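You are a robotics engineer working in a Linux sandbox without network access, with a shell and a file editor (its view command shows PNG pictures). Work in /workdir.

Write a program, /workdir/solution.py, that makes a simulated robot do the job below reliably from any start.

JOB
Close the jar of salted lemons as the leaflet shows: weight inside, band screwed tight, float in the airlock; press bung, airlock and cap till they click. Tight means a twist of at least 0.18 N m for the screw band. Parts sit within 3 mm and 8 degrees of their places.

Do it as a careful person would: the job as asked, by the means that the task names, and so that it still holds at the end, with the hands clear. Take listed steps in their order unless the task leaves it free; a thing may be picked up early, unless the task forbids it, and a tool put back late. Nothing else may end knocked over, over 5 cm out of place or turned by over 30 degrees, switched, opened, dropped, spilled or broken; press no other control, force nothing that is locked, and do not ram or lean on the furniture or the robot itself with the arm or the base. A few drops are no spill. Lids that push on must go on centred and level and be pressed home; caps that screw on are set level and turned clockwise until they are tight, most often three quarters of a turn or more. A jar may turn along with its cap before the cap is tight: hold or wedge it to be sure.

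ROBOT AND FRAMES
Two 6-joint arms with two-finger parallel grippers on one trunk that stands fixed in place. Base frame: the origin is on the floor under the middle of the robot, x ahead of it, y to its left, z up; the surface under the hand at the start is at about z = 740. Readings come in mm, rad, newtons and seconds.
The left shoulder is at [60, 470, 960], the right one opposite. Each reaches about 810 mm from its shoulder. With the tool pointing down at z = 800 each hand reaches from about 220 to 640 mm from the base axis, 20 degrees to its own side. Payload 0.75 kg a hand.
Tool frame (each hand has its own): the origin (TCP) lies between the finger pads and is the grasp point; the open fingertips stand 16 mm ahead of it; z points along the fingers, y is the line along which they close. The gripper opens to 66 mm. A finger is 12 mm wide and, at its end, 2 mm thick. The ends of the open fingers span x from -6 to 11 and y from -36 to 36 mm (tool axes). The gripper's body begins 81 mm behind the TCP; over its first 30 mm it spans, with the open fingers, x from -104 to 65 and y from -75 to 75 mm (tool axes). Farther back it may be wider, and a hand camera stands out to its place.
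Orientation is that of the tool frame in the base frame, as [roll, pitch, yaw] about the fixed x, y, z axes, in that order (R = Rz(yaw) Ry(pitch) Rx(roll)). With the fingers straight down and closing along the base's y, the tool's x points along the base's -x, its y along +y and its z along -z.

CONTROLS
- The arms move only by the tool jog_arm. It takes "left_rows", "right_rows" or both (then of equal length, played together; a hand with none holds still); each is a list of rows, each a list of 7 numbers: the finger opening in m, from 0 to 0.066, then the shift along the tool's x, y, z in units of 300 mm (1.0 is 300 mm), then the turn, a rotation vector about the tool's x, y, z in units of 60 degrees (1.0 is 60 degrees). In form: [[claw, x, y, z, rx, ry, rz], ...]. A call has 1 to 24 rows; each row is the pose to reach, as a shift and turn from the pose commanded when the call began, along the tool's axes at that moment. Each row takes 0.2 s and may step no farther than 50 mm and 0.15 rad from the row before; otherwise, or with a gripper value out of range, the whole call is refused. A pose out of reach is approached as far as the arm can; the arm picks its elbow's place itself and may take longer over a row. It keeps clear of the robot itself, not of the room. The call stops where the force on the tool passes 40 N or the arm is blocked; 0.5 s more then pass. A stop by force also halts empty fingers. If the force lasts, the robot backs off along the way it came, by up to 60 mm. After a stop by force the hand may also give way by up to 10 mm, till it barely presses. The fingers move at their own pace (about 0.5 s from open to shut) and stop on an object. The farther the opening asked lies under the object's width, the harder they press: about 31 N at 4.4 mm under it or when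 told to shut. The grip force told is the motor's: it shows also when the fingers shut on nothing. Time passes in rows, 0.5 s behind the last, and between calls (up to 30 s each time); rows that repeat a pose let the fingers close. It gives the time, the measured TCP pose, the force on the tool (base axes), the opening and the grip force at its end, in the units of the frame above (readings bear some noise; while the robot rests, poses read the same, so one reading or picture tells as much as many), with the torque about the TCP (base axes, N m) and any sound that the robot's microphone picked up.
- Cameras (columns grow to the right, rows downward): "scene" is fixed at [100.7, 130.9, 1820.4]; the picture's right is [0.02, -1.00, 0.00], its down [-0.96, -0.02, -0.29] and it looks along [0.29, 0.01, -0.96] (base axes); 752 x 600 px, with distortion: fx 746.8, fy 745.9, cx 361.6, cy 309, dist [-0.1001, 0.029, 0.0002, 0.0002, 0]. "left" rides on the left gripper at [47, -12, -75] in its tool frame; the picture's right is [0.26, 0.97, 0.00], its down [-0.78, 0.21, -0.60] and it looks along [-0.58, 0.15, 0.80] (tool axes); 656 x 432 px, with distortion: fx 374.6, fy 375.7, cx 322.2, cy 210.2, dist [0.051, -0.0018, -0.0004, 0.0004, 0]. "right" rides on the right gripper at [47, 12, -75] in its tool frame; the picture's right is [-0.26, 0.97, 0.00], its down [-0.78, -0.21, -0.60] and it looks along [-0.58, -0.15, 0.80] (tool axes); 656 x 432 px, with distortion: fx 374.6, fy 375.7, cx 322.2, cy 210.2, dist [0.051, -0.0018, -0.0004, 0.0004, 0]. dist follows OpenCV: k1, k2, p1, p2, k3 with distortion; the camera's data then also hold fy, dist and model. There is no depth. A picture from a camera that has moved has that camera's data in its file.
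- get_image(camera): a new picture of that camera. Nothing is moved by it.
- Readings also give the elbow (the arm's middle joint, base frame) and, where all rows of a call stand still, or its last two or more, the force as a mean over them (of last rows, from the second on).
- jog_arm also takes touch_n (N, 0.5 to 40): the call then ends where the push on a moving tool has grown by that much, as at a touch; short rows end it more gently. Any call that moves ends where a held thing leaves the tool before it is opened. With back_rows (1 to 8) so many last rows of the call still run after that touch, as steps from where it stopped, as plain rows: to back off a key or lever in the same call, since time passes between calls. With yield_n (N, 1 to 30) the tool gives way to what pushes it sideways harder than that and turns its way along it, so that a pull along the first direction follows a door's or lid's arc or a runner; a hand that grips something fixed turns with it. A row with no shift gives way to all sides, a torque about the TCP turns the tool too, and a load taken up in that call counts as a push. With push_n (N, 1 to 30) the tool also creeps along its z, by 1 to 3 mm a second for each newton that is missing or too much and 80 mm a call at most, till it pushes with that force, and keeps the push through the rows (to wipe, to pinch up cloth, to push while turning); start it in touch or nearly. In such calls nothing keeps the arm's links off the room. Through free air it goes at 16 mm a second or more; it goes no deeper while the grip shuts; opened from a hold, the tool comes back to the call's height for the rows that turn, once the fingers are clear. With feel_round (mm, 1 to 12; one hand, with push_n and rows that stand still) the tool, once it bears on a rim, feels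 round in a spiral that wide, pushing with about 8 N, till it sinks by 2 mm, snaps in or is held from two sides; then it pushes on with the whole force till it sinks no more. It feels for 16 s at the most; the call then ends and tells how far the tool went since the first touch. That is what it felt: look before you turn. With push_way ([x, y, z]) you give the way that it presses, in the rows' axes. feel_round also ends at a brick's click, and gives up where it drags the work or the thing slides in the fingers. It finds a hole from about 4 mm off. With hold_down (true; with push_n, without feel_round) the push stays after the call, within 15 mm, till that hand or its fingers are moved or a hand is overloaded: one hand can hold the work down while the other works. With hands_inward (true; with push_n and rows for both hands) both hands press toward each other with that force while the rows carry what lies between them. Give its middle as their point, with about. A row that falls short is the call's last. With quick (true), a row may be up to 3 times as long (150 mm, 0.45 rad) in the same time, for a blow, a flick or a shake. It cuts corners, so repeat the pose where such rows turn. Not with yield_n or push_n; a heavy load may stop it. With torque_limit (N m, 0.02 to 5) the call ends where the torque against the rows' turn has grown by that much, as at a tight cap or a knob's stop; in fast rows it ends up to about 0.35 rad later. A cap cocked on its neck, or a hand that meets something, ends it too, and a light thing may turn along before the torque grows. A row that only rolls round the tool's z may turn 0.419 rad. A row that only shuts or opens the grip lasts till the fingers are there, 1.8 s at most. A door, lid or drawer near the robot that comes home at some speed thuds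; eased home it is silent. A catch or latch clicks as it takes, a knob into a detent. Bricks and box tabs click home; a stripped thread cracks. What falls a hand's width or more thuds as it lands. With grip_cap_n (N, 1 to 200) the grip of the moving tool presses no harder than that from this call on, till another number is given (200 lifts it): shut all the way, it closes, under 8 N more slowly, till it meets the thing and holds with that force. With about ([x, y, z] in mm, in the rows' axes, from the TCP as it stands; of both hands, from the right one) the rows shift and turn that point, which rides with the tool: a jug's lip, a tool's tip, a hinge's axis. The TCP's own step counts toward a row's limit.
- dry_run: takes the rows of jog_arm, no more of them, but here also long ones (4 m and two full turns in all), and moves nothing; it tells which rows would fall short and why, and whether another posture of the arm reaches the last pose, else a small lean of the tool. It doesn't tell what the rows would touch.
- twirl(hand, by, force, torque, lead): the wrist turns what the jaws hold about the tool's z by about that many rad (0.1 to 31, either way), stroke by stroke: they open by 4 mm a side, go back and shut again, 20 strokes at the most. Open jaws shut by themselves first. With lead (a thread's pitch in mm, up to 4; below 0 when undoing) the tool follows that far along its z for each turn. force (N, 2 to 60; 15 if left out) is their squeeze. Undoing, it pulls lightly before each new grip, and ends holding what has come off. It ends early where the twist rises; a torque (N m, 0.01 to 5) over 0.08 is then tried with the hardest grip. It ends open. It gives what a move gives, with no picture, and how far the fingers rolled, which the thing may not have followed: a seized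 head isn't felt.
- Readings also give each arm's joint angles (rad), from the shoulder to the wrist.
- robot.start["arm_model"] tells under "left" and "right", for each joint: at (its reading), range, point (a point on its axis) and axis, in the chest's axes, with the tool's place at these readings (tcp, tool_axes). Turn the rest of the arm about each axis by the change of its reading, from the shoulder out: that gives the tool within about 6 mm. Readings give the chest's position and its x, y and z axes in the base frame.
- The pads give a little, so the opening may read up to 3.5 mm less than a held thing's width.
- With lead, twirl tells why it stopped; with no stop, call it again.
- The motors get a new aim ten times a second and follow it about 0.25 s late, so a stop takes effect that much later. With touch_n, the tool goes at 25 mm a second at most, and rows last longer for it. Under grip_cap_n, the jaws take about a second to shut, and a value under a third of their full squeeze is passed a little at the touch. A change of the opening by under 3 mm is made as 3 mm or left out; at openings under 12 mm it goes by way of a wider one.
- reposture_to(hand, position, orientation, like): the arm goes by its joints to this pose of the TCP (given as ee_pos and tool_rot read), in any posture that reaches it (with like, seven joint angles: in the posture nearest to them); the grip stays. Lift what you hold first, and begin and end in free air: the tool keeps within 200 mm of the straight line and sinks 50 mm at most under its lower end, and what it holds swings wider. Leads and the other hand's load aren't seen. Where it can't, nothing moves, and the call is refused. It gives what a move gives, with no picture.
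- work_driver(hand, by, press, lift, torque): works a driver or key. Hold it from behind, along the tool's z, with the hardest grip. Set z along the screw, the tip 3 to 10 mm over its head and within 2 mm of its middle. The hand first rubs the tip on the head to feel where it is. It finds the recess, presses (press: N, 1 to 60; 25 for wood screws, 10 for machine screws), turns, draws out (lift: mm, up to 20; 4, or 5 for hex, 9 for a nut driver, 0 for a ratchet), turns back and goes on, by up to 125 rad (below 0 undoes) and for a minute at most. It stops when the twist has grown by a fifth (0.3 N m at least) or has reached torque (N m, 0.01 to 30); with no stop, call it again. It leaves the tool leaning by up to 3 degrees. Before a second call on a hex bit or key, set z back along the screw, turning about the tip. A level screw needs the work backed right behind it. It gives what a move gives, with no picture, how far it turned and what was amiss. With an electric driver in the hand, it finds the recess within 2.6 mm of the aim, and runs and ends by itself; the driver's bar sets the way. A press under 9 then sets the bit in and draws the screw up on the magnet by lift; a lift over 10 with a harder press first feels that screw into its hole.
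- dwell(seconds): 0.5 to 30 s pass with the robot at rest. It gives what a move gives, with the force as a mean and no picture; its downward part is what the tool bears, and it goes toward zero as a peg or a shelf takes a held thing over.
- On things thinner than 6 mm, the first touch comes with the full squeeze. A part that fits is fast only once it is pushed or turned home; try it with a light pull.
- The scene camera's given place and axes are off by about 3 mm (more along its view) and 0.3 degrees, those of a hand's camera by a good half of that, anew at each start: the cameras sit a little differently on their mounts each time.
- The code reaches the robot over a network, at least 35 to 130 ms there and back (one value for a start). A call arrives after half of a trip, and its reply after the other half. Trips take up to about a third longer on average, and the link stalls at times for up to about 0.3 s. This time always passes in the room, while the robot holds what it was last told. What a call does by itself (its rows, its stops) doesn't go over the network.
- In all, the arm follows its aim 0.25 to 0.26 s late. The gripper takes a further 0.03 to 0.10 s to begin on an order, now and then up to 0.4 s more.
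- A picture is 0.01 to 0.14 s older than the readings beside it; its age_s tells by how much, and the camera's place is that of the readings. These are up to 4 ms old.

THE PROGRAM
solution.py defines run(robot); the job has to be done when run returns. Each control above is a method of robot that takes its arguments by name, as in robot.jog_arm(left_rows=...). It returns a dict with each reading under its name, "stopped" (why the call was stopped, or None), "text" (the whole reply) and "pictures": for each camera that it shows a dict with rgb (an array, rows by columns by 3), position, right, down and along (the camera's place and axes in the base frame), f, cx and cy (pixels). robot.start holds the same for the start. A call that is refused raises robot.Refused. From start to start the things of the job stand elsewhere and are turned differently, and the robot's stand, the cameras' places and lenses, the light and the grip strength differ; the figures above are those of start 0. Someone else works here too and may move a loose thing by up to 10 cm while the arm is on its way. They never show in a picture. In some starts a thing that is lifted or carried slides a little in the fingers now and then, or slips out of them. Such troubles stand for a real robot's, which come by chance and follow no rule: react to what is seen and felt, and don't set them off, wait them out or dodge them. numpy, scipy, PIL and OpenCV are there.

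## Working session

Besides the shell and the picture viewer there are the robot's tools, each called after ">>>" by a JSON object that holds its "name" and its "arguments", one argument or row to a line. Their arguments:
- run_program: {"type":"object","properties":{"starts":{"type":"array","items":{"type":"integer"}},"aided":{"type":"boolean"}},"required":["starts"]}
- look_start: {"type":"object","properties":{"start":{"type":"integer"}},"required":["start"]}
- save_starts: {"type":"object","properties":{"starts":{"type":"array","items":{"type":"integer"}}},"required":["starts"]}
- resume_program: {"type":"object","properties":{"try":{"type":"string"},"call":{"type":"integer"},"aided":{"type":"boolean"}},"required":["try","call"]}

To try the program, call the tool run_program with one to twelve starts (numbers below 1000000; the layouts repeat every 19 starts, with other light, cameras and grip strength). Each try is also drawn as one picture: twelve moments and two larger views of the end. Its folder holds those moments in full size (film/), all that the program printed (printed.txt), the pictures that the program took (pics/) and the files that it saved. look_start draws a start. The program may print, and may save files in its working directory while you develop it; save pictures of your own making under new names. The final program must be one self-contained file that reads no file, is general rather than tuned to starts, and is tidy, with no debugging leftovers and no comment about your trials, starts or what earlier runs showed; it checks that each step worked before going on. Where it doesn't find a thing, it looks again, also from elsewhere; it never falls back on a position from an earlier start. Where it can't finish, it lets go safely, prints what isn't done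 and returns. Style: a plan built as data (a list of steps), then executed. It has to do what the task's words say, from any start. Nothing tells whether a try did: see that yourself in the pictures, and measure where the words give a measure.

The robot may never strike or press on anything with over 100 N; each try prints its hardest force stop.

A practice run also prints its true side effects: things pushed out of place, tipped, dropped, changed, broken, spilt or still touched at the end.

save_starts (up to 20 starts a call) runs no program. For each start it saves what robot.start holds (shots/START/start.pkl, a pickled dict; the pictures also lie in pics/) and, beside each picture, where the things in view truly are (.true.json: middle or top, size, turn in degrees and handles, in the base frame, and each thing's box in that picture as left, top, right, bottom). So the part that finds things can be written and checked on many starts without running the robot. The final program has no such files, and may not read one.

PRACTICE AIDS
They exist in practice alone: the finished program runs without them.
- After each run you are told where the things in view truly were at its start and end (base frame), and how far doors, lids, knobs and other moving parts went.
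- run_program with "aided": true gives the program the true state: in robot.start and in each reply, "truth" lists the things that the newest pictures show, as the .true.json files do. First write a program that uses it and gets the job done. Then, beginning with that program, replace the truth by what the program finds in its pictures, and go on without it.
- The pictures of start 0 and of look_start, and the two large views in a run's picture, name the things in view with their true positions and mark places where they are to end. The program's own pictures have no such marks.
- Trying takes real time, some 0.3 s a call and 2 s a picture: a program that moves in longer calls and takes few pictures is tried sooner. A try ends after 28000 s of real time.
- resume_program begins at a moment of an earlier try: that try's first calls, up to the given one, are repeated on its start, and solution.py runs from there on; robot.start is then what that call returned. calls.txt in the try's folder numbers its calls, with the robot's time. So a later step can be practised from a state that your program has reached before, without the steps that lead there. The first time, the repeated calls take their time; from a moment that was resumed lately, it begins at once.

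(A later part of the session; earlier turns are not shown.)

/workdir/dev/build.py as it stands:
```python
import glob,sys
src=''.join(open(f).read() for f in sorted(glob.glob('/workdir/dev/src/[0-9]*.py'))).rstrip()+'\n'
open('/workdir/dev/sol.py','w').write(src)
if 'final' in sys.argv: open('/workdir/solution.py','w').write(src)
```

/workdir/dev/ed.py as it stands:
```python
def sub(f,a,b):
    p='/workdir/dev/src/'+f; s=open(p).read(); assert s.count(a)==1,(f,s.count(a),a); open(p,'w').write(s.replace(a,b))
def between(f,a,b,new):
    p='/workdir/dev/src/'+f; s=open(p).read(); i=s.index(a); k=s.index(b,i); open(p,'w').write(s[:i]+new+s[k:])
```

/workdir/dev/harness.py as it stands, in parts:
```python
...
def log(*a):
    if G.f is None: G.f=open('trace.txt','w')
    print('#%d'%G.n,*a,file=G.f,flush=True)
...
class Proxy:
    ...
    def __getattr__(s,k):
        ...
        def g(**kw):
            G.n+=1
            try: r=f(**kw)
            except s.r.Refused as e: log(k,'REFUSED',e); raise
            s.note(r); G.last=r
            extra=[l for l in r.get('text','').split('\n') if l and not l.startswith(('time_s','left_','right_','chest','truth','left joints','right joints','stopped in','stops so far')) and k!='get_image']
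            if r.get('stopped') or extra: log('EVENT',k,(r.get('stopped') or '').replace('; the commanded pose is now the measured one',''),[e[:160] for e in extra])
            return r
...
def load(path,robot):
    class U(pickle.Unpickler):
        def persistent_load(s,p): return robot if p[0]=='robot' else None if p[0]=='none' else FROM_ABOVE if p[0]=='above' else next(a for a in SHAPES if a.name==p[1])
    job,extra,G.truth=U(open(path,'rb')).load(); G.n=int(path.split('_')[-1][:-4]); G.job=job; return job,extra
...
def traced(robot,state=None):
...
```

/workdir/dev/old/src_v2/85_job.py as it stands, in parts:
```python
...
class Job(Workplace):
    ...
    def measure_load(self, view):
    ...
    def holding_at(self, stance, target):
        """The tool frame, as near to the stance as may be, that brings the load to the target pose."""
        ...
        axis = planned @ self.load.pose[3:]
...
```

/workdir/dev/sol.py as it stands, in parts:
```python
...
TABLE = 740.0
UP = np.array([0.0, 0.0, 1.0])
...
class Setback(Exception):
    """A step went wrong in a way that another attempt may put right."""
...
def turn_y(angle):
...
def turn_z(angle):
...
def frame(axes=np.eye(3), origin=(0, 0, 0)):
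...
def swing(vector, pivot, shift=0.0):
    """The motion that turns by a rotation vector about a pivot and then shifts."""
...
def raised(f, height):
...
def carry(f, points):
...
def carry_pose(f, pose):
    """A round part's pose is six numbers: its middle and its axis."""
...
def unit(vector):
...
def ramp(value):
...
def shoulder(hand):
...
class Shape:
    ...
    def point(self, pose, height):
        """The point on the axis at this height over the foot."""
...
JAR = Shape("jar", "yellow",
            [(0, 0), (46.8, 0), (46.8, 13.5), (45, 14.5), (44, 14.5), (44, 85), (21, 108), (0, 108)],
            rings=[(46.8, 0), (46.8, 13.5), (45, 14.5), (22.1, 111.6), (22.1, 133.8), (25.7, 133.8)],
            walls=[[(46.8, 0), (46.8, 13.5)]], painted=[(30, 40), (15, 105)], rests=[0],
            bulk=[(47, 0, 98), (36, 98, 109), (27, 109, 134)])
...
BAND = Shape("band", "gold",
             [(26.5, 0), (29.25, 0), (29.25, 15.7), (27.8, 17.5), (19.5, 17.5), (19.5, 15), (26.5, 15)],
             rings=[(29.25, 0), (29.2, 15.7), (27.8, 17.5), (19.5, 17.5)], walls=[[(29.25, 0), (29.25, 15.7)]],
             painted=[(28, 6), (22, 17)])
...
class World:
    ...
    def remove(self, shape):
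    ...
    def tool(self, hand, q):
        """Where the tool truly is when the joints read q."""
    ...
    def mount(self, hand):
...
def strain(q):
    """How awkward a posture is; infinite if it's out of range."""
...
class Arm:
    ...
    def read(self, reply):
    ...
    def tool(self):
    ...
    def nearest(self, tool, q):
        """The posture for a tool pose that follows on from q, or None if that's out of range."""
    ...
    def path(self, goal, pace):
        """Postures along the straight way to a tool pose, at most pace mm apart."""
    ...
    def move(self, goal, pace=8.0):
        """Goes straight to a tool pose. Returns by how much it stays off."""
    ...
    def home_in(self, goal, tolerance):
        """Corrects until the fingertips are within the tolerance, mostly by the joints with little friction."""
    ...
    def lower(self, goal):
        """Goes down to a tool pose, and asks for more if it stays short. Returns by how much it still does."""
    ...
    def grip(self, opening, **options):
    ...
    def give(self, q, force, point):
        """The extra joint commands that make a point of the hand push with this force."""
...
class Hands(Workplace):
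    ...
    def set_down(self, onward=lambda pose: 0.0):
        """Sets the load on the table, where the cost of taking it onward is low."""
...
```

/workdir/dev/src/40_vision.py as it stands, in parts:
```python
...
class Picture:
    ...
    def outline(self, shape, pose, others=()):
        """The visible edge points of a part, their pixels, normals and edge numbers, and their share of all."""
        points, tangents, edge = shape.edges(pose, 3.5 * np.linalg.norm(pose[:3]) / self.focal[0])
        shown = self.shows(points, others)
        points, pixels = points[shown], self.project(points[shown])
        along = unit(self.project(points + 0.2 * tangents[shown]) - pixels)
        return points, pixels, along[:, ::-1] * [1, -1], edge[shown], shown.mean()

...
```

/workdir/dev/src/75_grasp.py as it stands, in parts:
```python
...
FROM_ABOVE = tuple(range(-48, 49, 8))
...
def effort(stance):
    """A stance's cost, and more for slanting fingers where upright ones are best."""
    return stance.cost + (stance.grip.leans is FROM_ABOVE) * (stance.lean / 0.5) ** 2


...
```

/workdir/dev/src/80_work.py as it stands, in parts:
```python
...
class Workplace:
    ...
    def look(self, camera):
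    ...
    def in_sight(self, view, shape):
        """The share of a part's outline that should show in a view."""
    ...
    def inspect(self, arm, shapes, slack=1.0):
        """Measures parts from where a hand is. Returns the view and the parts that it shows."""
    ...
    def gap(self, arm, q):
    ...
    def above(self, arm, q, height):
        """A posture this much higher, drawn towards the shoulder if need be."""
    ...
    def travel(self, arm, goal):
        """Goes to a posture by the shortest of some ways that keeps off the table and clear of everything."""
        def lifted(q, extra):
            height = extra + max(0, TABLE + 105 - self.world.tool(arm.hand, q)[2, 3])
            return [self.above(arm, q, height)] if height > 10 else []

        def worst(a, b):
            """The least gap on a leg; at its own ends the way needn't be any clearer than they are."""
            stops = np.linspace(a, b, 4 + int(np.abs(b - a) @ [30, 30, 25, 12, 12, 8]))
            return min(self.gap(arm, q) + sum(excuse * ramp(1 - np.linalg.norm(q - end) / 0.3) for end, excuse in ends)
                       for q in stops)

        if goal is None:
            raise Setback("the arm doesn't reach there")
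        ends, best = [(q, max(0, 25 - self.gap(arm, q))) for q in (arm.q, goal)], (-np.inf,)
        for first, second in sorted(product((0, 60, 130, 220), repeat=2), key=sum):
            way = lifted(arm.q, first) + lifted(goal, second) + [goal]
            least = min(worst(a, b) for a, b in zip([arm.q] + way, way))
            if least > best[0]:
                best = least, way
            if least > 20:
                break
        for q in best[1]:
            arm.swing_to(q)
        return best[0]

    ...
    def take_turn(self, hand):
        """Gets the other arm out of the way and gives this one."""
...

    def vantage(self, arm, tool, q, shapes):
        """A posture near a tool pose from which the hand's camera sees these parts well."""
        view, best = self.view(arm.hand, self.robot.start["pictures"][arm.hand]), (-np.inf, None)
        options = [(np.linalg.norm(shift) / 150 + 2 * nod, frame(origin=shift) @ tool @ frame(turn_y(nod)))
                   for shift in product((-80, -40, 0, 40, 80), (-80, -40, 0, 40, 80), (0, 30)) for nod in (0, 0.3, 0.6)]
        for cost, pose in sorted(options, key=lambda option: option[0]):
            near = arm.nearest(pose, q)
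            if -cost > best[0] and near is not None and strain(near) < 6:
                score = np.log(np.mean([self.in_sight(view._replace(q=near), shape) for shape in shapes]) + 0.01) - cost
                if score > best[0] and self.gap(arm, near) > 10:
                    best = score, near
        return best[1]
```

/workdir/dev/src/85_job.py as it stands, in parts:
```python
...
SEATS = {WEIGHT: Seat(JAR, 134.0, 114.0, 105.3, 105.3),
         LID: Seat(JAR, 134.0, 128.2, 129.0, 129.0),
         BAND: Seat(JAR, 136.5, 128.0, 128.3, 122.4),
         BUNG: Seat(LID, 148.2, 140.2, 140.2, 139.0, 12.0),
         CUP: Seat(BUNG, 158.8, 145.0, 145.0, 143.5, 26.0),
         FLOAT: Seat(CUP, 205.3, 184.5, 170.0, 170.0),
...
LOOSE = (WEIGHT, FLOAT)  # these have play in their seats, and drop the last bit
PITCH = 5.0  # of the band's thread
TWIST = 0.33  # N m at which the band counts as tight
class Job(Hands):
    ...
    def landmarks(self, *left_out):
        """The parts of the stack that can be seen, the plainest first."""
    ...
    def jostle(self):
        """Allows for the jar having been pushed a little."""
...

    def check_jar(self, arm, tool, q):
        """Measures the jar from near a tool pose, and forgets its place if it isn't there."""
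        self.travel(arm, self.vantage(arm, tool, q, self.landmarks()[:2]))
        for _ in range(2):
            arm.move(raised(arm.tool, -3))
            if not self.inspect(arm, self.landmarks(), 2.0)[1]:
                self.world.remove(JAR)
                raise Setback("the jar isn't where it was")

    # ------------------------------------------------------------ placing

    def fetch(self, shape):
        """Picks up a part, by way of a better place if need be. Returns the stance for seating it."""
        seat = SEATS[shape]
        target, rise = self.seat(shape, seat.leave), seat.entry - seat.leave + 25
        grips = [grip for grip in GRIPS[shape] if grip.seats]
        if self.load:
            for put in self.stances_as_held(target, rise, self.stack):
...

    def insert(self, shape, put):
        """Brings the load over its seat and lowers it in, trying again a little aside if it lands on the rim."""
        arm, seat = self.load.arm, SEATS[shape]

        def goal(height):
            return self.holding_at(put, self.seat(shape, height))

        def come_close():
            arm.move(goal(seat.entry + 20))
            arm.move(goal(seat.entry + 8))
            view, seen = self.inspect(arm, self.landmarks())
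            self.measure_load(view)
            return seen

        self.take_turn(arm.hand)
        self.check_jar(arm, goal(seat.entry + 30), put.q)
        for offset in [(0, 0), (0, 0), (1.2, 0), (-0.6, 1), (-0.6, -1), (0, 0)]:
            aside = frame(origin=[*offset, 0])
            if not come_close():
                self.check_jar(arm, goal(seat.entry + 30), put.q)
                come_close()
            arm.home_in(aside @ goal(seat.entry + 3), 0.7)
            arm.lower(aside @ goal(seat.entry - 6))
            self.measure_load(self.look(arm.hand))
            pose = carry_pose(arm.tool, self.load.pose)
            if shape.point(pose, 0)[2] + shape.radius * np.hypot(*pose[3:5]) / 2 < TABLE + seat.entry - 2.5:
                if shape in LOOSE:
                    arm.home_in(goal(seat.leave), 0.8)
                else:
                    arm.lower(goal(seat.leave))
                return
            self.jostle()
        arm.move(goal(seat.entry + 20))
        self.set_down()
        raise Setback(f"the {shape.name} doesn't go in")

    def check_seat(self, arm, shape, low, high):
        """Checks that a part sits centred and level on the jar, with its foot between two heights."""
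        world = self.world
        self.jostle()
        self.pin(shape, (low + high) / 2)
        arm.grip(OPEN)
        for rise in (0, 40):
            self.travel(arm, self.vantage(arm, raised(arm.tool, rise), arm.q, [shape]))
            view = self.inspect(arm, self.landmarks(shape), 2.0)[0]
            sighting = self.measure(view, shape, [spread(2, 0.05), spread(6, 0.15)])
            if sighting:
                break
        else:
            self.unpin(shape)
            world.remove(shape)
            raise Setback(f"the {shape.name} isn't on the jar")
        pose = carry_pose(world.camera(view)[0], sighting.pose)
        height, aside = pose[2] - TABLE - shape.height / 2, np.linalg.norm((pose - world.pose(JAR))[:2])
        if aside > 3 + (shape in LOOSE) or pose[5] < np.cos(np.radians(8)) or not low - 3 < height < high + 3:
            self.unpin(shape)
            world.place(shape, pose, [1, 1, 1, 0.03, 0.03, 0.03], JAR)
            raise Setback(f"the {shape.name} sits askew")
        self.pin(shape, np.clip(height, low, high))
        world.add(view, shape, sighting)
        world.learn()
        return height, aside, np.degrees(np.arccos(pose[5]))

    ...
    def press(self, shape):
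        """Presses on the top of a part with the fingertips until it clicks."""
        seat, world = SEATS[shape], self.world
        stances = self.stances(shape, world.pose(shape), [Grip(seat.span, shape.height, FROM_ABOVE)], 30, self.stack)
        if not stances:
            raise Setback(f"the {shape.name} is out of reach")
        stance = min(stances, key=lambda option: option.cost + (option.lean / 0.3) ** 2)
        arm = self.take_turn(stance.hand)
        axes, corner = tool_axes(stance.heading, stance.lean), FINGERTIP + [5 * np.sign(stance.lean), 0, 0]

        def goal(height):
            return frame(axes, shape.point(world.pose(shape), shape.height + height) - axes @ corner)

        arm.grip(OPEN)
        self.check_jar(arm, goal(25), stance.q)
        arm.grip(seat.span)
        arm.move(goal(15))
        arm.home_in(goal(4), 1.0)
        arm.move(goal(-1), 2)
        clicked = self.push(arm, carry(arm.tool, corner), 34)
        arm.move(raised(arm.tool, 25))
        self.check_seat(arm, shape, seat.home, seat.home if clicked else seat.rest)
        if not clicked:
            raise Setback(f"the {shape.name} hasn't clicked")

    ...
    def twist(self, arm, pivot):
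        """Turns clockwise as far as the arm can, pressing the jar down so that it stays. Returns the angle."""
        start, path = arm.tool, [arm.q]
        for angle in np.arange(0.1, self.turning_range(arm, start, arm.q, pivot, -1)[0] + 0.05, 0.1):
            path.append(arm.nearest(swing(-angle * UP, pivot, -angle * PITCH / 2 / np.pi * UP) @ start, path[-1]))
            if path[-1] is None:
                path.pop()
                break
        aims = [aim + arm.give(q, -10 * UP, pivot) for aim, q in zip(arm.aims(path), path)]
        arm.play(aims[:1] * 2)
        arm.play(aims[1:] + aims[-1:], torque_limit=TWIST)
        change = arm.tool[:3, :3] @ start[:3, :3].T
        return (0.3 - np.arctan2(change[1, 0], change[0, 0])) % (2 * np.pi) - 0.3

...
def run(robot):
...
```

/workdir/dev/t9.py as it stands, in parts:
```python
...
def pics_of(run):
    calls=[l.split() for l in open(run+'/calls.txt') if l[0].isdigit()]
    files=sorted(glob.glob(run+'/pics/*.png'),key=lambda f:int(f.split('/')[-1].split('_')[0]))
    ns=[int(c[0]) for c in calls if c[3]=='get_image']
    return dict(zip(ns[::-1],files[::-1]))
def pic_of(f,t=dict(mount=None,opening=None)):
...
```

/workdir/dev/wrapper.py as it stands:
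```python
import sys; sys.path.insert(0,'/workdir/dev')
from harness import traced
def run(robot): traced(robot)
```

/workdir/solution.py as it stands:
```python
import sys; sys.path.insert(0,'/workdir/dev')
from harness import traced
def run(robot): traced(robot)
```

```bash
cd /workdir/dev && python - <<'E'
from ed import *
sub('75_grasp.py','''    """A stance's cost, and more for slanting fingers where upright ones are best."""
    return stance.cost + (stance.grip.leans is FROM_ABOVE) * (stance.lean / 0.5) ** 2
''','''    """A stance's cost, and more for slanting fingers where upright ones are best, above all if the view gets flat."""
    return stance.cost + (stance.grip.leans is FROM_ABOVE) * ((stance.lean / 0.5) ** 2 + 4 * ramp(stance.lean - 0.25))
''')
sub('80_work.py','''            raise Setback("the arm doesn't reach there")
        ends, best''','''            raise Setback("the arm doesn't reach there")
        if self.gap(arm, arm.q) < 25:
            arm.move(self.world.tool(arm.hand, max((self.above(arm, arm.q, height) for height in range(0, 100, 20)),
                                                   key=lambda q: min(self.gap(arm, q), 25))))
        ends, best''')
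s=open('src/80_work.py').read(); s=s[:s.index('    def vantage')]+'''    def vantages(self, arm, tool, q, shapes):
        """Postures near a tool pose from which the hand's camera sees these parts well, from different sides."""
        view = self.view(arm.hand, self.robot.start["pictures"][arm.hand])
        spot = self.world.pose(shapes[0])[:3] * [1, 1, 0] + max(self.world.pose(shapes[0])[2], TABLE + 130) * UP
        options, used = [], []
        for shift in product((-80, -40, 0, 40, 80), (-80, -40, 0, 40, 80), (0, 30)):
            for nod, spin in [(0, 0), (0.3, 0), (0.6, 0), (-0.3, 0), (0, 1.3), (0, -1.3), (0, 2.6), (0, -2.6)]:
                pose = frame(origin=shift) @ tool @ frame(turn_y(nod) @ turn_z(spin))
                ray = unit(carry(pose, view.picture.mount[:3, 3]) - spot)
                options.append((np.linalg.norm(shift) / 150 + 2 * abs(nod) + 0.5 * abs(spin)
                                + ((np.arccos(ray[2]) - 0.55) / 0.5) ** 2, ray, pose))
        for _ in range(3):
            least, best = np.inf, None
            for cost, ray, pose in sorted(options, key=lambda option: option[0]):
                cost += sum(30 * ramp(ray @ other - 0.9) for other in used)
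                near = arm.nearest(pose, q) if cost < least else None
                if near is not None and strain(near) < 6:
                    cost -= np.log(np.mean([self.in_sight(view._replace(q=near), shape) for shape in shapes]) + 0.01)
                    if cost < least and self.gap(arm, near) > 12:
                        least, best = cost, (ray, near)
            if best:
                used.append(best[0])
                yield best[1]


'''
open('src/80_work.py','w').write(s)

between('85_job.py','    def check_jar','    # ------------------------------------------------------------ placing','''    def check_jar(self, arm, tool, q):
        """Measures the jar from near a tool pose, and forgets its place if it isn't there."""
        for posture in self.vantages(arm, tool, q, self.landmarks()[:2]):
            self.travel(arm, posture)
            for _ in range(2):
                arm.move(raised(arm.tool, -3))
                if not self.inspect(arm, self.landmarks(), 2.0)[1]:
                    break
            else:
                return
        self.world.remove(JAR)
        raise Setback("the jar isn't where it was")

''')
between('85_job.py','    def insert','    def check_seat','''    def insert(self, shape, put):
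        """Brings the load over its seat and lowers it in, trying again a little aside if it lands on the rim.

        A sleeve is hooked over the near side of the rim first, and then levelled.
        """
        arm, seat = self.load.arm, SEATS[shape]
        inward = unit((shoulder(arm.hand) - self.world.pose(JAR)[:3]) * [1, 1, 0])
        across = np.cross(UP, inward)

        def goal(height, shift=0.0, tilt=0.0):
            pose = self.seat(shape, height)
            return swing(tilt * across, shape.point(pose, 0), shift) @ self.holding_at(put, pose)

        def come_close():
            arm.move(goal(seat.entry + 20))
            arm.move(goal(seat.entry + 8))
            view, seen = self.inspect(arm, self.landmarks())
            self.measure_load(view)
            return seen

        self.take_turn(arm.hand)
        for attempt, offset in enumerate([(0, 0), (0, 0), (1.2, 0), (-0.6, 1), (-0.6, -1), (0, 0)]):
            if not attempt or not come_close():
                self.check_jar(arm, goal(seat.entry + 30), put.q)
                self.travel(arm, arm.nearest(goal(seat.entry + 30), put.q))
                come_close()
            aside = offset @ np.array([inward, across])
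            if shape in SLEEVES:
                hook = 3 / shape.radius
                arm.home_in(goal(seat.entry + 5, aside + 2.2 * inward, hook), 0.7)
                arm.move(goal(seat.entry - 0.5, aside + 2.2 * inward, hook), 3)
                arm.move(goal(seat.entry - 2.5, aside - inward, 0.8 * hook), 1.5)
                arm.lower(goal(seat.entry - 6, aside - 0.5 * inward))
            else:
                arm.home_in(goal(seat.entry + 3, aside), 0.7)
                arm.lower(goal(seat.entry - 6, aside))
            self.measure_load(self.look(arm.hand))
            pose = carry_pose(arm.tool, self.load.pose)
            if shape.point(pose, 0)[2] + shape.radius * np.hypot(*pose[3:5]) / 2 < TABLE + seat.entry - 2.5:
                if shape in LOOSE:
                    arm.home_in(goal(seat.leave), 0.8)
                else:
                    arm.lower(goal(seat.leave))
                return
            self.jostle()
        arm.move(goal(seat.entry + 20))
        self.set_down()
        raise Setback(f"the {shape.name} doesn't go in")

''')
sub('85_job.py','''        for rise in (0, 40):
            self.travel(arm, self.vantage(arm, raised(arm.tool, rise), arm.q, [shape]))
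''','''        for posture in self.vantages(arm, arm.tool, arm.q, [shape]):
            self.travel(arm, posture)
''')
sub('85_job.py','''        arm.grip(seat.span)
        arm.move(goal(15))''','''        self.travel(arm, arm.nearest(goal(30), stance.q))
        arm.grip(seat.span)
        arm.move(goal(15))''')
sub('85_job.py','''PITCH = 5.0''','''SLEEVES = (BAND,)  # these go over a rim with little to spare
PITCH = 5.0''')
sub('40_vision.py',"edge[shown], shown.mean()","edge[shown], shown.sum() / max(len(shown), 1)")
E
python build.py; cd ..; for r in 032_start39 032_start45 032_start46 032_start48; do grep -m1 "STEP place band" runs/$r/trace.txt; done
cat > dev/resume.sh <<'E'
#!/bin/bash
# resume.sh RUN N  -> solution.py resumes from that state
printf "import sys; sys.path.insert(0,'/workdir/dev')\nfrom harness import traced\ndef run(robot): traced(robot,'/workdir/runs/$1/state_$2.pkl')\n" > /workdir/solution.py
E
chmod +x dev/resume.sh
```

```text
#170 STEP place band
#93 STEP place band
#96 STEP place band
#113 STEP place band
```

```bash
cd /workdir/dev && python - <<'E'
from ed import *
sub('85_job.py','''arm.give(q, -10 * UP, pivot)''','''arm.give(q, -(10 if self.turned < 7 else 22) * UP, pivot)''')
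E
python build.py; cp wrapper.py ../solution.py
```

```text
(no output)
```

>>> {"name": "run_program", "arguments": {
  "starts": [58,64,65,67],
  "aided": true
}}

```text
start 58: the program ran to its end; ended at 800 s after 659 calls; force stops 0; side effects: none; picture: runs/036_start58/film.png
truly, at the start (base frame, mm): lemon jar middle [552.0, 23.0, 807.0], turned -30.0 degrees; brown weight middle [491.0, 318.0, 751.0], turned -96.0 degrees; white jar lid middle [399.0, -183.0, 750.0], turned -96.0 degrees; orange float middle [489.0, -74.0, 756.0], turned -160.0 degrees; screw band middle [589.0, -180.0, 749.0], turned -173.0 degrees; red bung middle [431.0, 157.0, 750.0], turned -156.0 degrees; airlock cup middle [507.0, 175.0, 756.0], turned -124.0 degrees; green airlock cap middle [656.0, -305.0, 746.0], turned -111.0 degrees; airlock drainer middle [551.0, 208.0, 754.0], turned -86.0 degrees
truly, at the end (base frame, mm): lemon jar middle [534.0, 15.0, 807.0], turned -47.0 degrees; white jar lid middle [534.0, 15.0, 879.0], turned 167.0 degrees; orange float middle [534.0, 17.0, 926.0], turned -169.0 degrees; screw band middle [534.0, 15.0, 872.0], turned -33.0 degrees; red bung middle [534.0, 15.0, 889.0], turned -96.0 degrees; airlock cup middle [534.0, 15.0, 915.0], turned 106.0 degrees; green airlock cap middle [534.0, 15.0, 943.0], turned -31.0 degrees; green pizza box lid flap middle [380.0, -745.0, 741.0], turned to 0.0 degrees (shut 90.0, open 0.0)
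truly, parts that move: green pizza box lid flap turns from 90 (shut) to 0 (open) degrees: 0 at the start, 0 to 0 on the way, 0 at the end
#456 place the float: the arm doesn't reach there
#493 place the float: the arm doesn't reach there
#535 place the float: the arm doesn't reach there

start 64: the program ran to its end; ended at 718 s after 554 calls; force stops 0; side effects: none; picture: runs/036_start64/film.png
truly, at the start (base frame, mm): lemon jar middle [514.0, -44.0, 807.0], turned -9.0 degrees; brown weight middle [355.0, 21.0, 751.0], turned -103.0 degrees; white jar lid middle [402.0, -78.0, 750.0], turned 89.0 degrees; orange float middle [536.0, 149.0, 756.0], turned 87.0 degrees; screw band middle [379.0, -238.0, 749.0], turned 136.0 degrees; red bung middle [457.0, 102.0, 750.0], turned -24.0 degrees; airlock cup middle [572.0, 209.0, 756.0], turned 160.0 degrees; green airlock cap middle [518.0, -144.0, 746.0], turned -72.0 degrees; airlock drainer middle [539.0, 250.0, 754.0], turned -122.0 degrees; leaflet middle [711.0, 60.0, 873.0], turned -90.0 degrees
truly, at the end (base frame, mm): lemon jar middle [514.0, -66.0, 807.0], turned -29.0 degrees; white jar lid middle [513.0, -66.0, 879.0], turned 107.0 degrees; orange float middle [513.0, -67.0, 926.0], turned 35.0 degrees; screw band middle [514.0, -66.0, 872.0], turned 81.0 degrees; red bung middle [513.0, -67.0, 889.0], turned -178.0 degrees; airlock cup middle [513.0, -67.0, 915.0], turned -95.0 degrees; green airlock cap middle [513.0, -67.0, 943.0], turned -143.0 degrees; green pizza box lid flap middle [330.0, -695.0, 741.0], turned to 0.0 degrees (shut 90.0, open 0.0); airlock drainer middle [538.0, 250.0, 754.0], turned -121.0 degrees
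truly, parts that move: green pizza box lid flap turns from 90 (shut) to 0 (open) degrees: 0 at the start, 0 to 0 on the way, 0 at the end
#275 place the bung: the bung isn't where it was
#309 place the bung: the arm doesn't reach there
#415 place the airlock cup: the airlock cup isn't where it was

start 65: the program ran to its end; ended at 644 s after 504 calls; force stops 0; side effects: none; picture: runs/036_start65/film.png
truly, at the start (base frame, mm): lemon jar middle [473.0, 2.0, 807.0], turned -85.0 degrees; brown weight middle [354.0, 99.0, 751.0], turned 88.0 degrees; white jar lid middle [321.0, -127.0, 750.0], turned 66.0 degrees; orange float middle [426.0, -205.0, 756.0], turned -42.0 degrees; screw band middle [353.0, -22.0, 749.0], turned 135.0 degrees; red bung middle [324.0, 171.0, 750.0], turned 114.0 degrees; airlock cup middle [430.0, 105.0, 756.0], turned -141.0 degrees; green airlock cap middle [508.0, -325.0, 746.0], turned 23.0 degrees; airlock drainer middle [480.0, 230.0, 754.0], turned -90.0 degrees; leaflet middle [650.0, 45.0, 873.0], turned -88.0 degrees
truly, at the end (base frame, mm): lemon jar middle [470.0, 2.0, 807.0], turned -87.0 degrees; white jar lid middle [470.0, 2.0, 879.0], turned 174.0 degrees; orange float middle [470.0, 0.0, 926.0], turned 96.0 degrees; screw band middle [470.0, 2.0, 872.0], turned -118.0 degrees; red bung middle [470.0, 2.0, 890.0], turned -37.0 degrees; airlock cup middle [470.0, 2.0, 915.0], turned 155.0 degrees; green airlock cap middle [508.0, -325.0, 746.0], turned 23.0 degrees; airlock drainer middle [480.0, 230.0, 754.0], turned -90.0 degrees; green pizza box lid flap middle [280.0, -745.0, 741.0], turned to 0.0 degrees (shut 90.0, open 0.0)
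truly, parts that move: green pizza box lid flap turns from 90 (shut) to 0 (open) degrees: 0 at the start, 0 to 0 on the way, 0 at the end
#418 place the float: the float sits askew
#429 place the float: the fingers didn't get the float
#441 place the float: the fingers didn't get the float
#454 place the float: the fingers didn't get the float
#467 place the float: the fingers didn't get the float
#480 place the float: the fingers didn't get the float
#492 place the float: the fingers are in touch with something
#502 place the float: the fingers are in touch with something
#502 Giving up: the fingers are in touch with something
#504 Not done: place the float
#504 Not done: place the cap
#504 Not done: press the cap

start 67: the program ran to its end; ended at 636 s after 498 calls; force stops 0; side effects: none; picture: runs/036_start67/film.png
truly, at the start (base frame, mm): lemon jar middle [527.0, 100.0, 807.0], turned -32.0 degrees; brown weight middle [363.0, 184.0, 751.0], turned 16.0 degrees; white jar lid middle [455.0, -185.0, 750.0], turned 92.0 degrees; orange float middle [564.0, -107.0, 756.0], turned 157.0 degrees; screw band middle [484.0, -48.0, 749.0], turned -166.0 degrees; red bung middle [397.0, 122.0, 750.0], turned 170.0 degrees; airlock cup middle [314.0, 152.0, 756.0], turned -104.0 degrees; green airlock cap middle [567.0, -218.0, 746.0], turned -31.0 degrees; airlock drainer middle [530.0, 280.0, 754.0], turned -90.0 degrees
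truly, at the end (base frame, mm): lemon jar middle [519.0, 103.0, 807.0], turned -61.0 degrees; white jar lid middle [519.0, 103.0, 879.0], turned 165.0 degrees; orange float middle [519.0, 103.0, 926.0], turned 128.0 degrees; screw band middle [519.0, 103.0, 872.0], turned -86.0 degrees; red bung middle [519.0, 103.0, 889.0], turned 175.0 degrees; airlock cup middle [519.0, 103.0, 915.0], turned -136.0 degrees; green airlock cap middle [519.0, 103.0, 943.0], turned -30.0 degrees; green pizza box lid flap middle [330.0, -695.0, 741.0], turned to 0.0 degrees (shut 90.0, open 0.0); airlock drainer middle [530.0, 280.0, 754.0], turned -90.0 degrees
truly, parts that move: green pizza box lid flap turns from 90 (shut) to 0 (open) degrees: 0 at the start, 0 to 0 on the way, 0 at the end
```

```bash
cd /workdir && sed -n '/STEP place float/,$p' runs/036_start65/trace.txt | head -42 | cut -c1-150; for s in 58 64 65 67; do echo == $s; grep -E " put |twist|lower short|SET-DOWN |torque|SEAT band" runs/036_start$s/trace.txt | sed -n '/put band/,/put bung/p' | cut -c1-110 | grep -v "EVENT" | awk '/lower short/{printf "L%s ",$4;next} /twist/{printf "T%s ",$3;next} {print}'; done
```

```text
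#374 STEP place float
#374  take float right c0.1 w18 lean -32 head 110 open 34 q[ 0.9  0.8  1.4 -0.5  1.3 -0.8]
#375     move z252.7 off [0.3 0.7 0.3] F [ 0.5  0.5 -6. ]
#376   travel left gap 37 [ 0.2 -0.5  2.1 -0.   1.5 -0.2]
#379   travel right gap 25 [ 0.9  0.8  1.4 -0.5  1.4 -0.8]
#380     move z44.0 off [-0.4 -0.8 -1.5] F [-1.9 -0.8  4. ]
#381   see float q0.73 sh1.00 d [-0.8 -0.1  0.2] tilt [ 0.4 -0.6  0.2] rng 128
#382     move z40.0 off [1.7 1.3 0.8] F [-3.1 -1.9  2.5]
#383   see float q0.73 sh1.00 d [ 0.3 -0.1  0.1] tilt [ 0.1 -0.4  0.1] rng 126
#384     move z37.0 off [1.1 0.7 0.1] F [-2.5 -3.9  3.2]
#386     move z30.2 off [1.  0.2 1.9] F [-7.6 -7.7  5.1]
#387     move z26.2 off [1.2 1.2 1. ] F [-4.  -4.2  4.5]
#387     lower short 1.0
#388   grip width 16.8
#389     move z62.0 off [-0.7 -0.3 -0.8] F [ 2.3  1.6 -8.2]
#390   see float q0.79 sh0.64 d [ 1.1 -0.5  0.8] tilt [-5.2  1.6 -2.8] rng 113
#390  put float right c0.4 w18 lean -32 head 210 open 34 q[ 0.9  0.6  1.1 -0.3  1.  -2.6]
#392   travel right gap 29 [ 0.8  0.4  1.2 -0.2  1.1 -2.7]
#393     move z261.9 off [ 0.7 -1.  -0.3] F [1.9 0.7 4.8]
#394   see band q0.61 sh0.73 d [ 0.5  0.6 -1.5] tilt [-0.4  0.3 -0.2] rng 246
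#394   see airlock cup q0.49 sh0.97 d [ 0.2  0.8 -1.5] tilt [ 0.  -0.2  0. ] rng 206
#395     move z257.6 off [-0.6 -0.2 -1.6] F [2.1 1.8 5. ]
#396   see band q0.61 sh0.74 d [ 0.  -0.  -0.4] tilt [-0.3  0.1 -0.2] rng 242
#396   see airlock cup q0.49 sh0.98 d [ 0.   0.5 -0.7] tilt [ 0.1 -0.3  0. ] rng 202
#397   travel right gap 28 [ 0.9  0.7  0.8 -0.2  1.3 -2.7]
#398     move z252.5 off [0.7 0.1 0.9] F [13.8 20.2  5.5]
#399     move z240.5 off [ 0.2 -1.  -0.8] F [16.8 22.6  3.4]
#400   see band q0.62 sh0.46 d [-0.1 -0.7 -0.2] tilt [-0.2 -0.3 -0.1] rng 210
#400   see airlock cup q0.39 sh0.53 d [ 0.6 -0.1 -1.3] tilt [-0.  -0.1 -0. ] rng 165
#400   see float q0.70 sh0.64 d [-0.2  0.   0.5] tilt [-0.6 -0.1 -0.3] rng 113
#401     move z236.0 off [ 0.5 -1.1  3. ] F [ -8.2 -10.7  -0.9]
#402     move z236.0 off [-0.4  1.2 -1.7] F [-13.6 -16.5  -5.4]
#405     move z227.0 off [ 0.3 -0.7 -2.2] F [15.6 21.8  3.3]
#405     lower short -2.2
#406   see float q0.70 sh0.84 d [-2.4 -1.4  1.9] tilt [4.2 1.4 2.2] rng 116
#407     move z215.2 off [-1.1  0.6  1.6] F [13.1 19.4  1.6]
#412     move z215.2 off [0.  0.3 0.4] F [-0.6 -1.3  4.2]
#413     move z215.6 off [ 0.  -0.  -0.2] F [-1.6 -1.3  4. ]
#415     move z244.0 off [ 0.3 -0.2 -2.2] F [ 1.8  4.2 -6.1]
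#417   travel right gap 36 [ 0.9  0.5  1.2 -0.3  1.  -2.6]
#418   see band q0.59 sh0.72 d [-0.2  0.3  0.1] tilt [-0.8  0.7 -0.4] rng 220
#418   see airlock cup q0.51 sh0.94 d [-0.3 -0.2  0.6] tilt [0.3 0.1 0.2] rng 179
== 58
#109  put band right c0.7 w58 lean -40 head 240 open 66 q[0.7 0.9 0.9 0.3 0.7 2.6]
L-0.4 L1.0 #134 SEAT band height 129.1 aside 1.0 tilt 0.3 [553.0, 23.0, 878.0]
L0.6 T1.21 L-1.4 T1.21 L-1.9 T1.30 L-4.0 T1.30 L-3.5 T1.31 L0.3 T1.31 L0.2 T0.17 L0.3 T1.30 L-2.4 T1.00 L-3.1 T0.29 #302 SEAT band height 122.8 aside 1.8 tilt 0.2 [534.0, 15.0, 872.0]
L-3.8 #318  put bung left c0.6 w23 lean -32 head 120 open 39 q[0.7 0.8 1.  0.2 0.9 2.7]
== 64
#116  put band right c0.4 w58 lean -24 head 200 open 66 q[ 0.8  0.8  1.  -0.2  1.  -2.6]
L-0.4 L1.2 #139 SEAT band height 129.2 aside 0.4 tilt 0.2 [514.0, -44.0, 878.0]
L-0.3 T1.80 L0.8 T1.81 L-2.5 T1.90 L0.5 T1.90 L-3.4 T1.90 L-1.6 T0.81 L-1.8 T0.12 #268 SEAT band height 123.0 aside 1.1 tilt 0.5 [514.0, -66.0, 872.0]
L0.4 #296  put bung left c1.0 w23 lean -40 head 140 open 39 q[ 0.9  0.9  0.9 -0.2  0.7 -2.8]
== 65
#122  put band left c0.4 w58 lean -24 head 110 open 66 q[0.8 0.8 1.  0.2 1.  2.6]
L0.6 L1.5 #152 SEAT band height 128.9 aside 0.7 tilt 0.7 [474.0, 2.0, 878.0]
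L-3.3 T1.81 L0.6 T1.71 L-0.8 T1.81 L1.0 T1.80 L-1.8 T1.80 L-3.1 T0.90 L0.3 T0.26 #271 SEAT band height 123.0 aside 1.4 tilt 0.6 [456.0, 0.0, 872.0]
L0.1 #284  put bung left c0.4 w23 lean -24 head 160 open 39 q[ 1.   0.7  1.  -0.3  1.1 -2.5]
== 67
#139  put band left c0.2 w58 lean -32 head 90 open 66 q[0.5 0.8 1.1 0.6 1.1 1.8]
L1.4 L0.4 #169 SEAT band height 128.1 aside 1.3 tilt 0.5 [527.0, 100.0, 878.0]
L1.3 T1.99 L-1.9 T2.00 L-3.4 T2.10 L-2.4 T2.01 L-0.5 T1.54 L0.2 T0.73 #271 SEAT band height 122.7 aside 0.9 tilt 1.2 [519.0, 103.0, 872.0]
L-1.5 #284  put bung left c0.1 w23 lean 16 head 320 open 39 q[ 0.7  0.7  1.   0.   1.2 -0.1]
```

```bash
cd /workdir && sed -n '/^#418/,/^#429/p' runs/036_start65/trace.txt | cut -c1-150; sed -n '/STEP place float/,/^#457/p' runs/036_start58/trace.txt | cut -c1-130 | tail -22; sed -n '/^#296/,/^#310/p' runs/036_start64/trace.txt | cut -c1-130 | tail -12; cd dev; python t9.py r036:65 418oat p418 406oat
```

```text
#418   see band q0.59 sh0.72 d [-0.2  0.3  0.1] tilt [-0.8  0.7 -0.4] rng 220
#418   see airlock cup q0.51 sh0.94 d [-0.3 -0.2  0.6] tilt [0.3 0.1 0.2] rng 179
#418   see jar q0.55 sh0.32 d [ 0.5 -0.7  0.2] tilt [-0.6  0.7 -0.3] rng 283
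#418   see float q0.63 sh0.89 d [ 3.6  1.5 -5.3] tilt [-5.5 12.1 -0.6] rng 161
#418 !! place the float: the float sits askew
#419     move z314.6 off [-0.6  0.1  2.3] F [-10.9 -13.8  -7.6]
#419 STEP place float
#419  take float right c0.2 w18 lean -32 head 180 open 34 q[ 1.   0.6  1.1 -0.4  1.  -1.9]
#421   travel right gap 25 [ 1.   0.6  1.  -0.4  1.1 -1.9]
#422     move z221.8 off [-0.8  0.5 -0.2] F [0.  1.4 5.2]
#423   see band q0.49 sh0.32 d [-0.   0.1 -0.7] tilt [-0.5 -0.1 -0.3] rng 188
#423   see airlock cup q0.49 sh0.88 d [-0.2 -0.2  0.1] tilt [ 0.1  0.3 -0. ] rng 147
#423   see float q0.61 sh1.00 d [-0.2  0.1  0.2] tilt [-1.  -0.6 -0.6] rng 130
#424     move z217.8 off [-0.4 -0.4 -2. ] F [2.  2.6 3.9]
#425   see band q0.55 sh0.32 d [0.  0.3 0.1] tilt [-0.6 -0.1 -0.3] rng 184
#425   see airlock cup q0.50 sh0.93 d [-0.1 -0.3  0.2] tilt [-0.1  0.1 -0.1] rng 142
#425   see float q0.60 sh1.00 d [-0.4 -0.2  0.9] tilt [-0.8  0.5 -0.5] rng 126
#426     move z214.6 off [-0.2 -0.3 -1.4] F [11.4 17.9  0.7]
#427     move z206.0 off [-0.2 -0.5  1.2] F [0.4 1.7 4.9]
#428     move z202.0 off [-0.1 -1.  -0. ] F [-5.8 -8.6  1.9]
#428     lower short -0.0
#429 TRUE-MOVE brown weight [457.0, -1.0, 855.0] -> [460.0, 5.0, 857.0]
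#641   see cap q0.77 sh0.96 d [ 0.2  0.1 -1.3] tilt [-2.2  3.1 -1.9] rng 98
#642     move z212.1 off [-0.7 -0.1  0.5] F [-16.4 -15.9  -3.8]
#646     move z203.1 off [-0.6  0.9 -0.8] F [1.3 0.6 3.7]
#646     lower short -0.8
#647   see cap q0.77 sh0.99 d [ 0.  -0.1  0. ] tilt [0.5 0.7 0.4] rng 98
#648     move z200.8 off [ 0.4  0.9 -0.2] F [20.3 19.1  1.7]
#648     lower short -0.2
#649     press 10 dz -0.6 F [-0.6 -0.6  8.8]
#650 EVENT jog_arm  ['heard: snap, pop']
#650     press 14 dz -1.2 F [ 4.   3.1 10.6]
#651     move z198.7 off [-0.1 -0.1 -0.2] F [-6.7 -5.   4. ]
#653     move z228.3 off [-0.3 -0.7 -1.6] F [ 3.7  3.8 -6.3]
#655     move z251.1 off [0.7 0.3 4. ] F [-17.3 -16.8  -4. ]
#656   travel right gap 25 [0.7 0.6 1.  0.2 0.9 2.7]
#657   see band q0.60 sh0.69 d [ 0.5  0.  -0.5] tilt [0.3 0.1 0.3] rng 206
#657   see jar q0.59 sh0.38 d [ 0.6 -0.4  0.5] tilt [-1.1  0.7 -0.8] rng 269
#657   see cap q0.61 sh1.00 d [-0.9 -0.3 -0.2] tilt [-0.  -0.1 -0. ] rng 141
#657 SEAT cap height 195.5 aside 0.6 tilt 0.1 [534.0, 15.0, 943.0]
#657   est-truth jar[-0.5  0.5  0.3] ight[-0.8 -0.2  1.1] lid[-0.1  0.6 -0.6] band[-0.6  0.8 -0.5] bung[0.1 0.4 0.1]  cup[-0.1  0.
#658     move z299.9 off [-0.6  0.5  2.3] F [-15.2 -12.   -5.9]
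#659   travel right gap 64 [ 0.1 -0.5  2.1 -0.   1.5 -0.2]
#659 END cpu 75
#298 reposture_to REFUSED it found no way there; nothing moved
#299 reposture_to REFUSED it found no way there; nothing moved
#300 reposture_to REFUSED it found no way there; nothing moved
#305   travel left gap 30 [ 0.9  0.8  0.7 -0.1  1.1 -2.9]
#306     move z192.6 off [ 0.6  0.3 -2.9] F [ 0.1 -0.4  1.5]
#307   see band q0.50 sh0.75 d [4.9 0.5 0.2] tilt [-0.8 -1.3 -0.4] rng 167
#307   see lid q0.80 sh0.33 d [ 1.1  0.4 -1.4] tilt [-0.4 -0.3 -0.2] rng 160
#308     move z184.3 off [ 0.6 -0.7  2. ] F [ 1.7 -5.1  4.8]
#309   see band q0.49 sh0.74 d [-0.1 -0.2  0.5] tilt [-0.6 -1.  -0.3] rng 166
#309   see lid q0.80 sh0.33 d [ 0.3  0.3 -0.4] tilt [-0.4 -0.1 -0.2] rng 159
#309 !! place the bung: the arm doesn't reach there
#310     move z256.1 off [ 0.6  2.5 -2.9] F [ 12.9 -14.7   0.8]Traceback (most recent call last):
  File "/workdir/dev/t9.py", line 26, in <module>
    pic=pic_of(P[t['n']],t); sh=shape_of(t); oth=[(SH[a],b) for a,b in t['others']]
               ~^^^^^^^^
KeyError: 406
```

View /workdir/tmp/v.png

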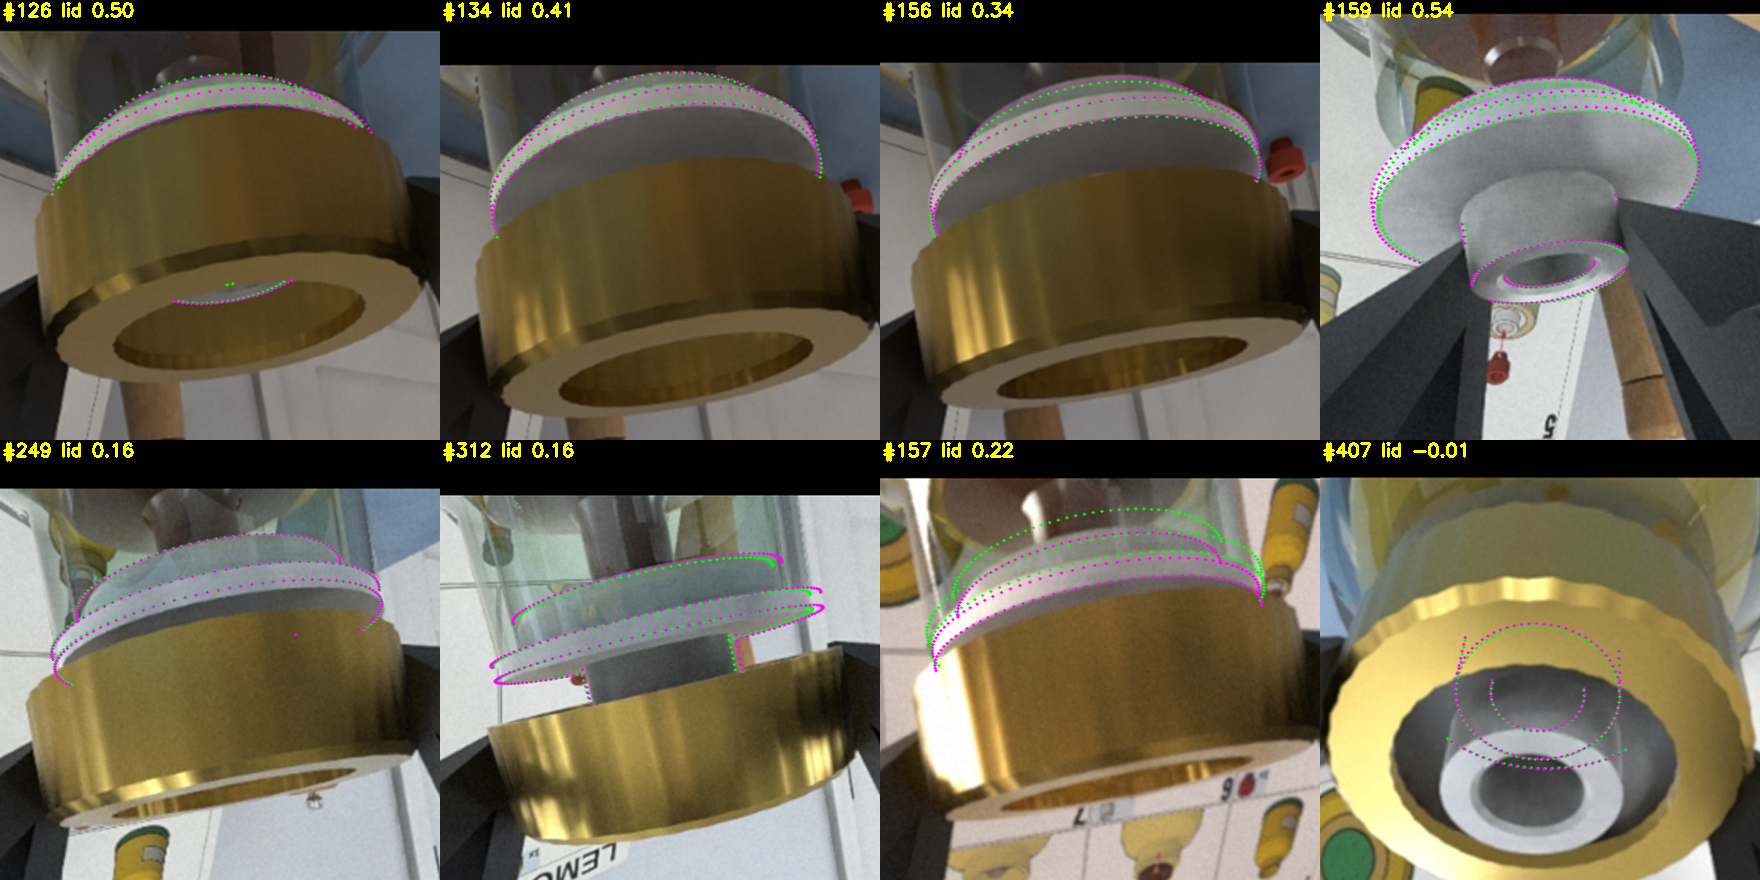

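```bash
cd /workdir/dev && grep -c REFUSED ../runs/036_start65/trace.txt; grep -E "^(40[0-9]|41[0-9]) " ../runs/036_start65/calls.txt | grep get_image | cut -c1-60
sed -i "s/except s.r.Refused as e: log(k,'REFUSED',e); raise/except s.r.Refused as e: G.n-=1; log(k,'REFUSED',e); raise/" harness.py
python - <<'E'
import pickle,glob,re
for d in glob.glob('/workdir/runs/036*')+glob.glob('/workdir/runs/032_start48'):
    ref=[int(l.split()[0][1:]) for l in open(d+'/trace.txt') if 'REFUSED' in l]; print(d[-7:],ref)
E
sed -i "s/    return dict(zip(ns\[::-1\],files\[::-1\]))/    if os.path.basename(run)<'037':\n        for r in [int(l.split()[0][1:]) for l in open(run+'\/trace.txt') if 'REFUSED' in l]: ns=[n+(n>=r) for n in ns]\n    return dict(zip(ns[::-1],files[::-1]))/" t9.py;  python t9.py r036:65 418oat p418 406oat 423oat
```

```text
7
411 534.0 s get_image
416 541.2 s get_image
418 542.7 s get_image
start58 [381, 408, 482, 483, 486, 495, 496, 499, 524, 525, 528, 537, 538, 541, 566, 567, 570, 627, 628, 631]
start65 [38, 40, 124, 125, 128, 346, 348]
start67 [76, 78, 141, 142, 145, 415, 416, 419, 461, 462, 464, 467, 468, 476]
start64 [37, 298, 299, 300, 398, 443, 528]
start48 [82, 193, 194, 197, 205, 206, 209, 210, 324, 325, 328, 329, 338, 339, 341, 344, 345, 354, 365, 726, 727, 790, 792]
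```

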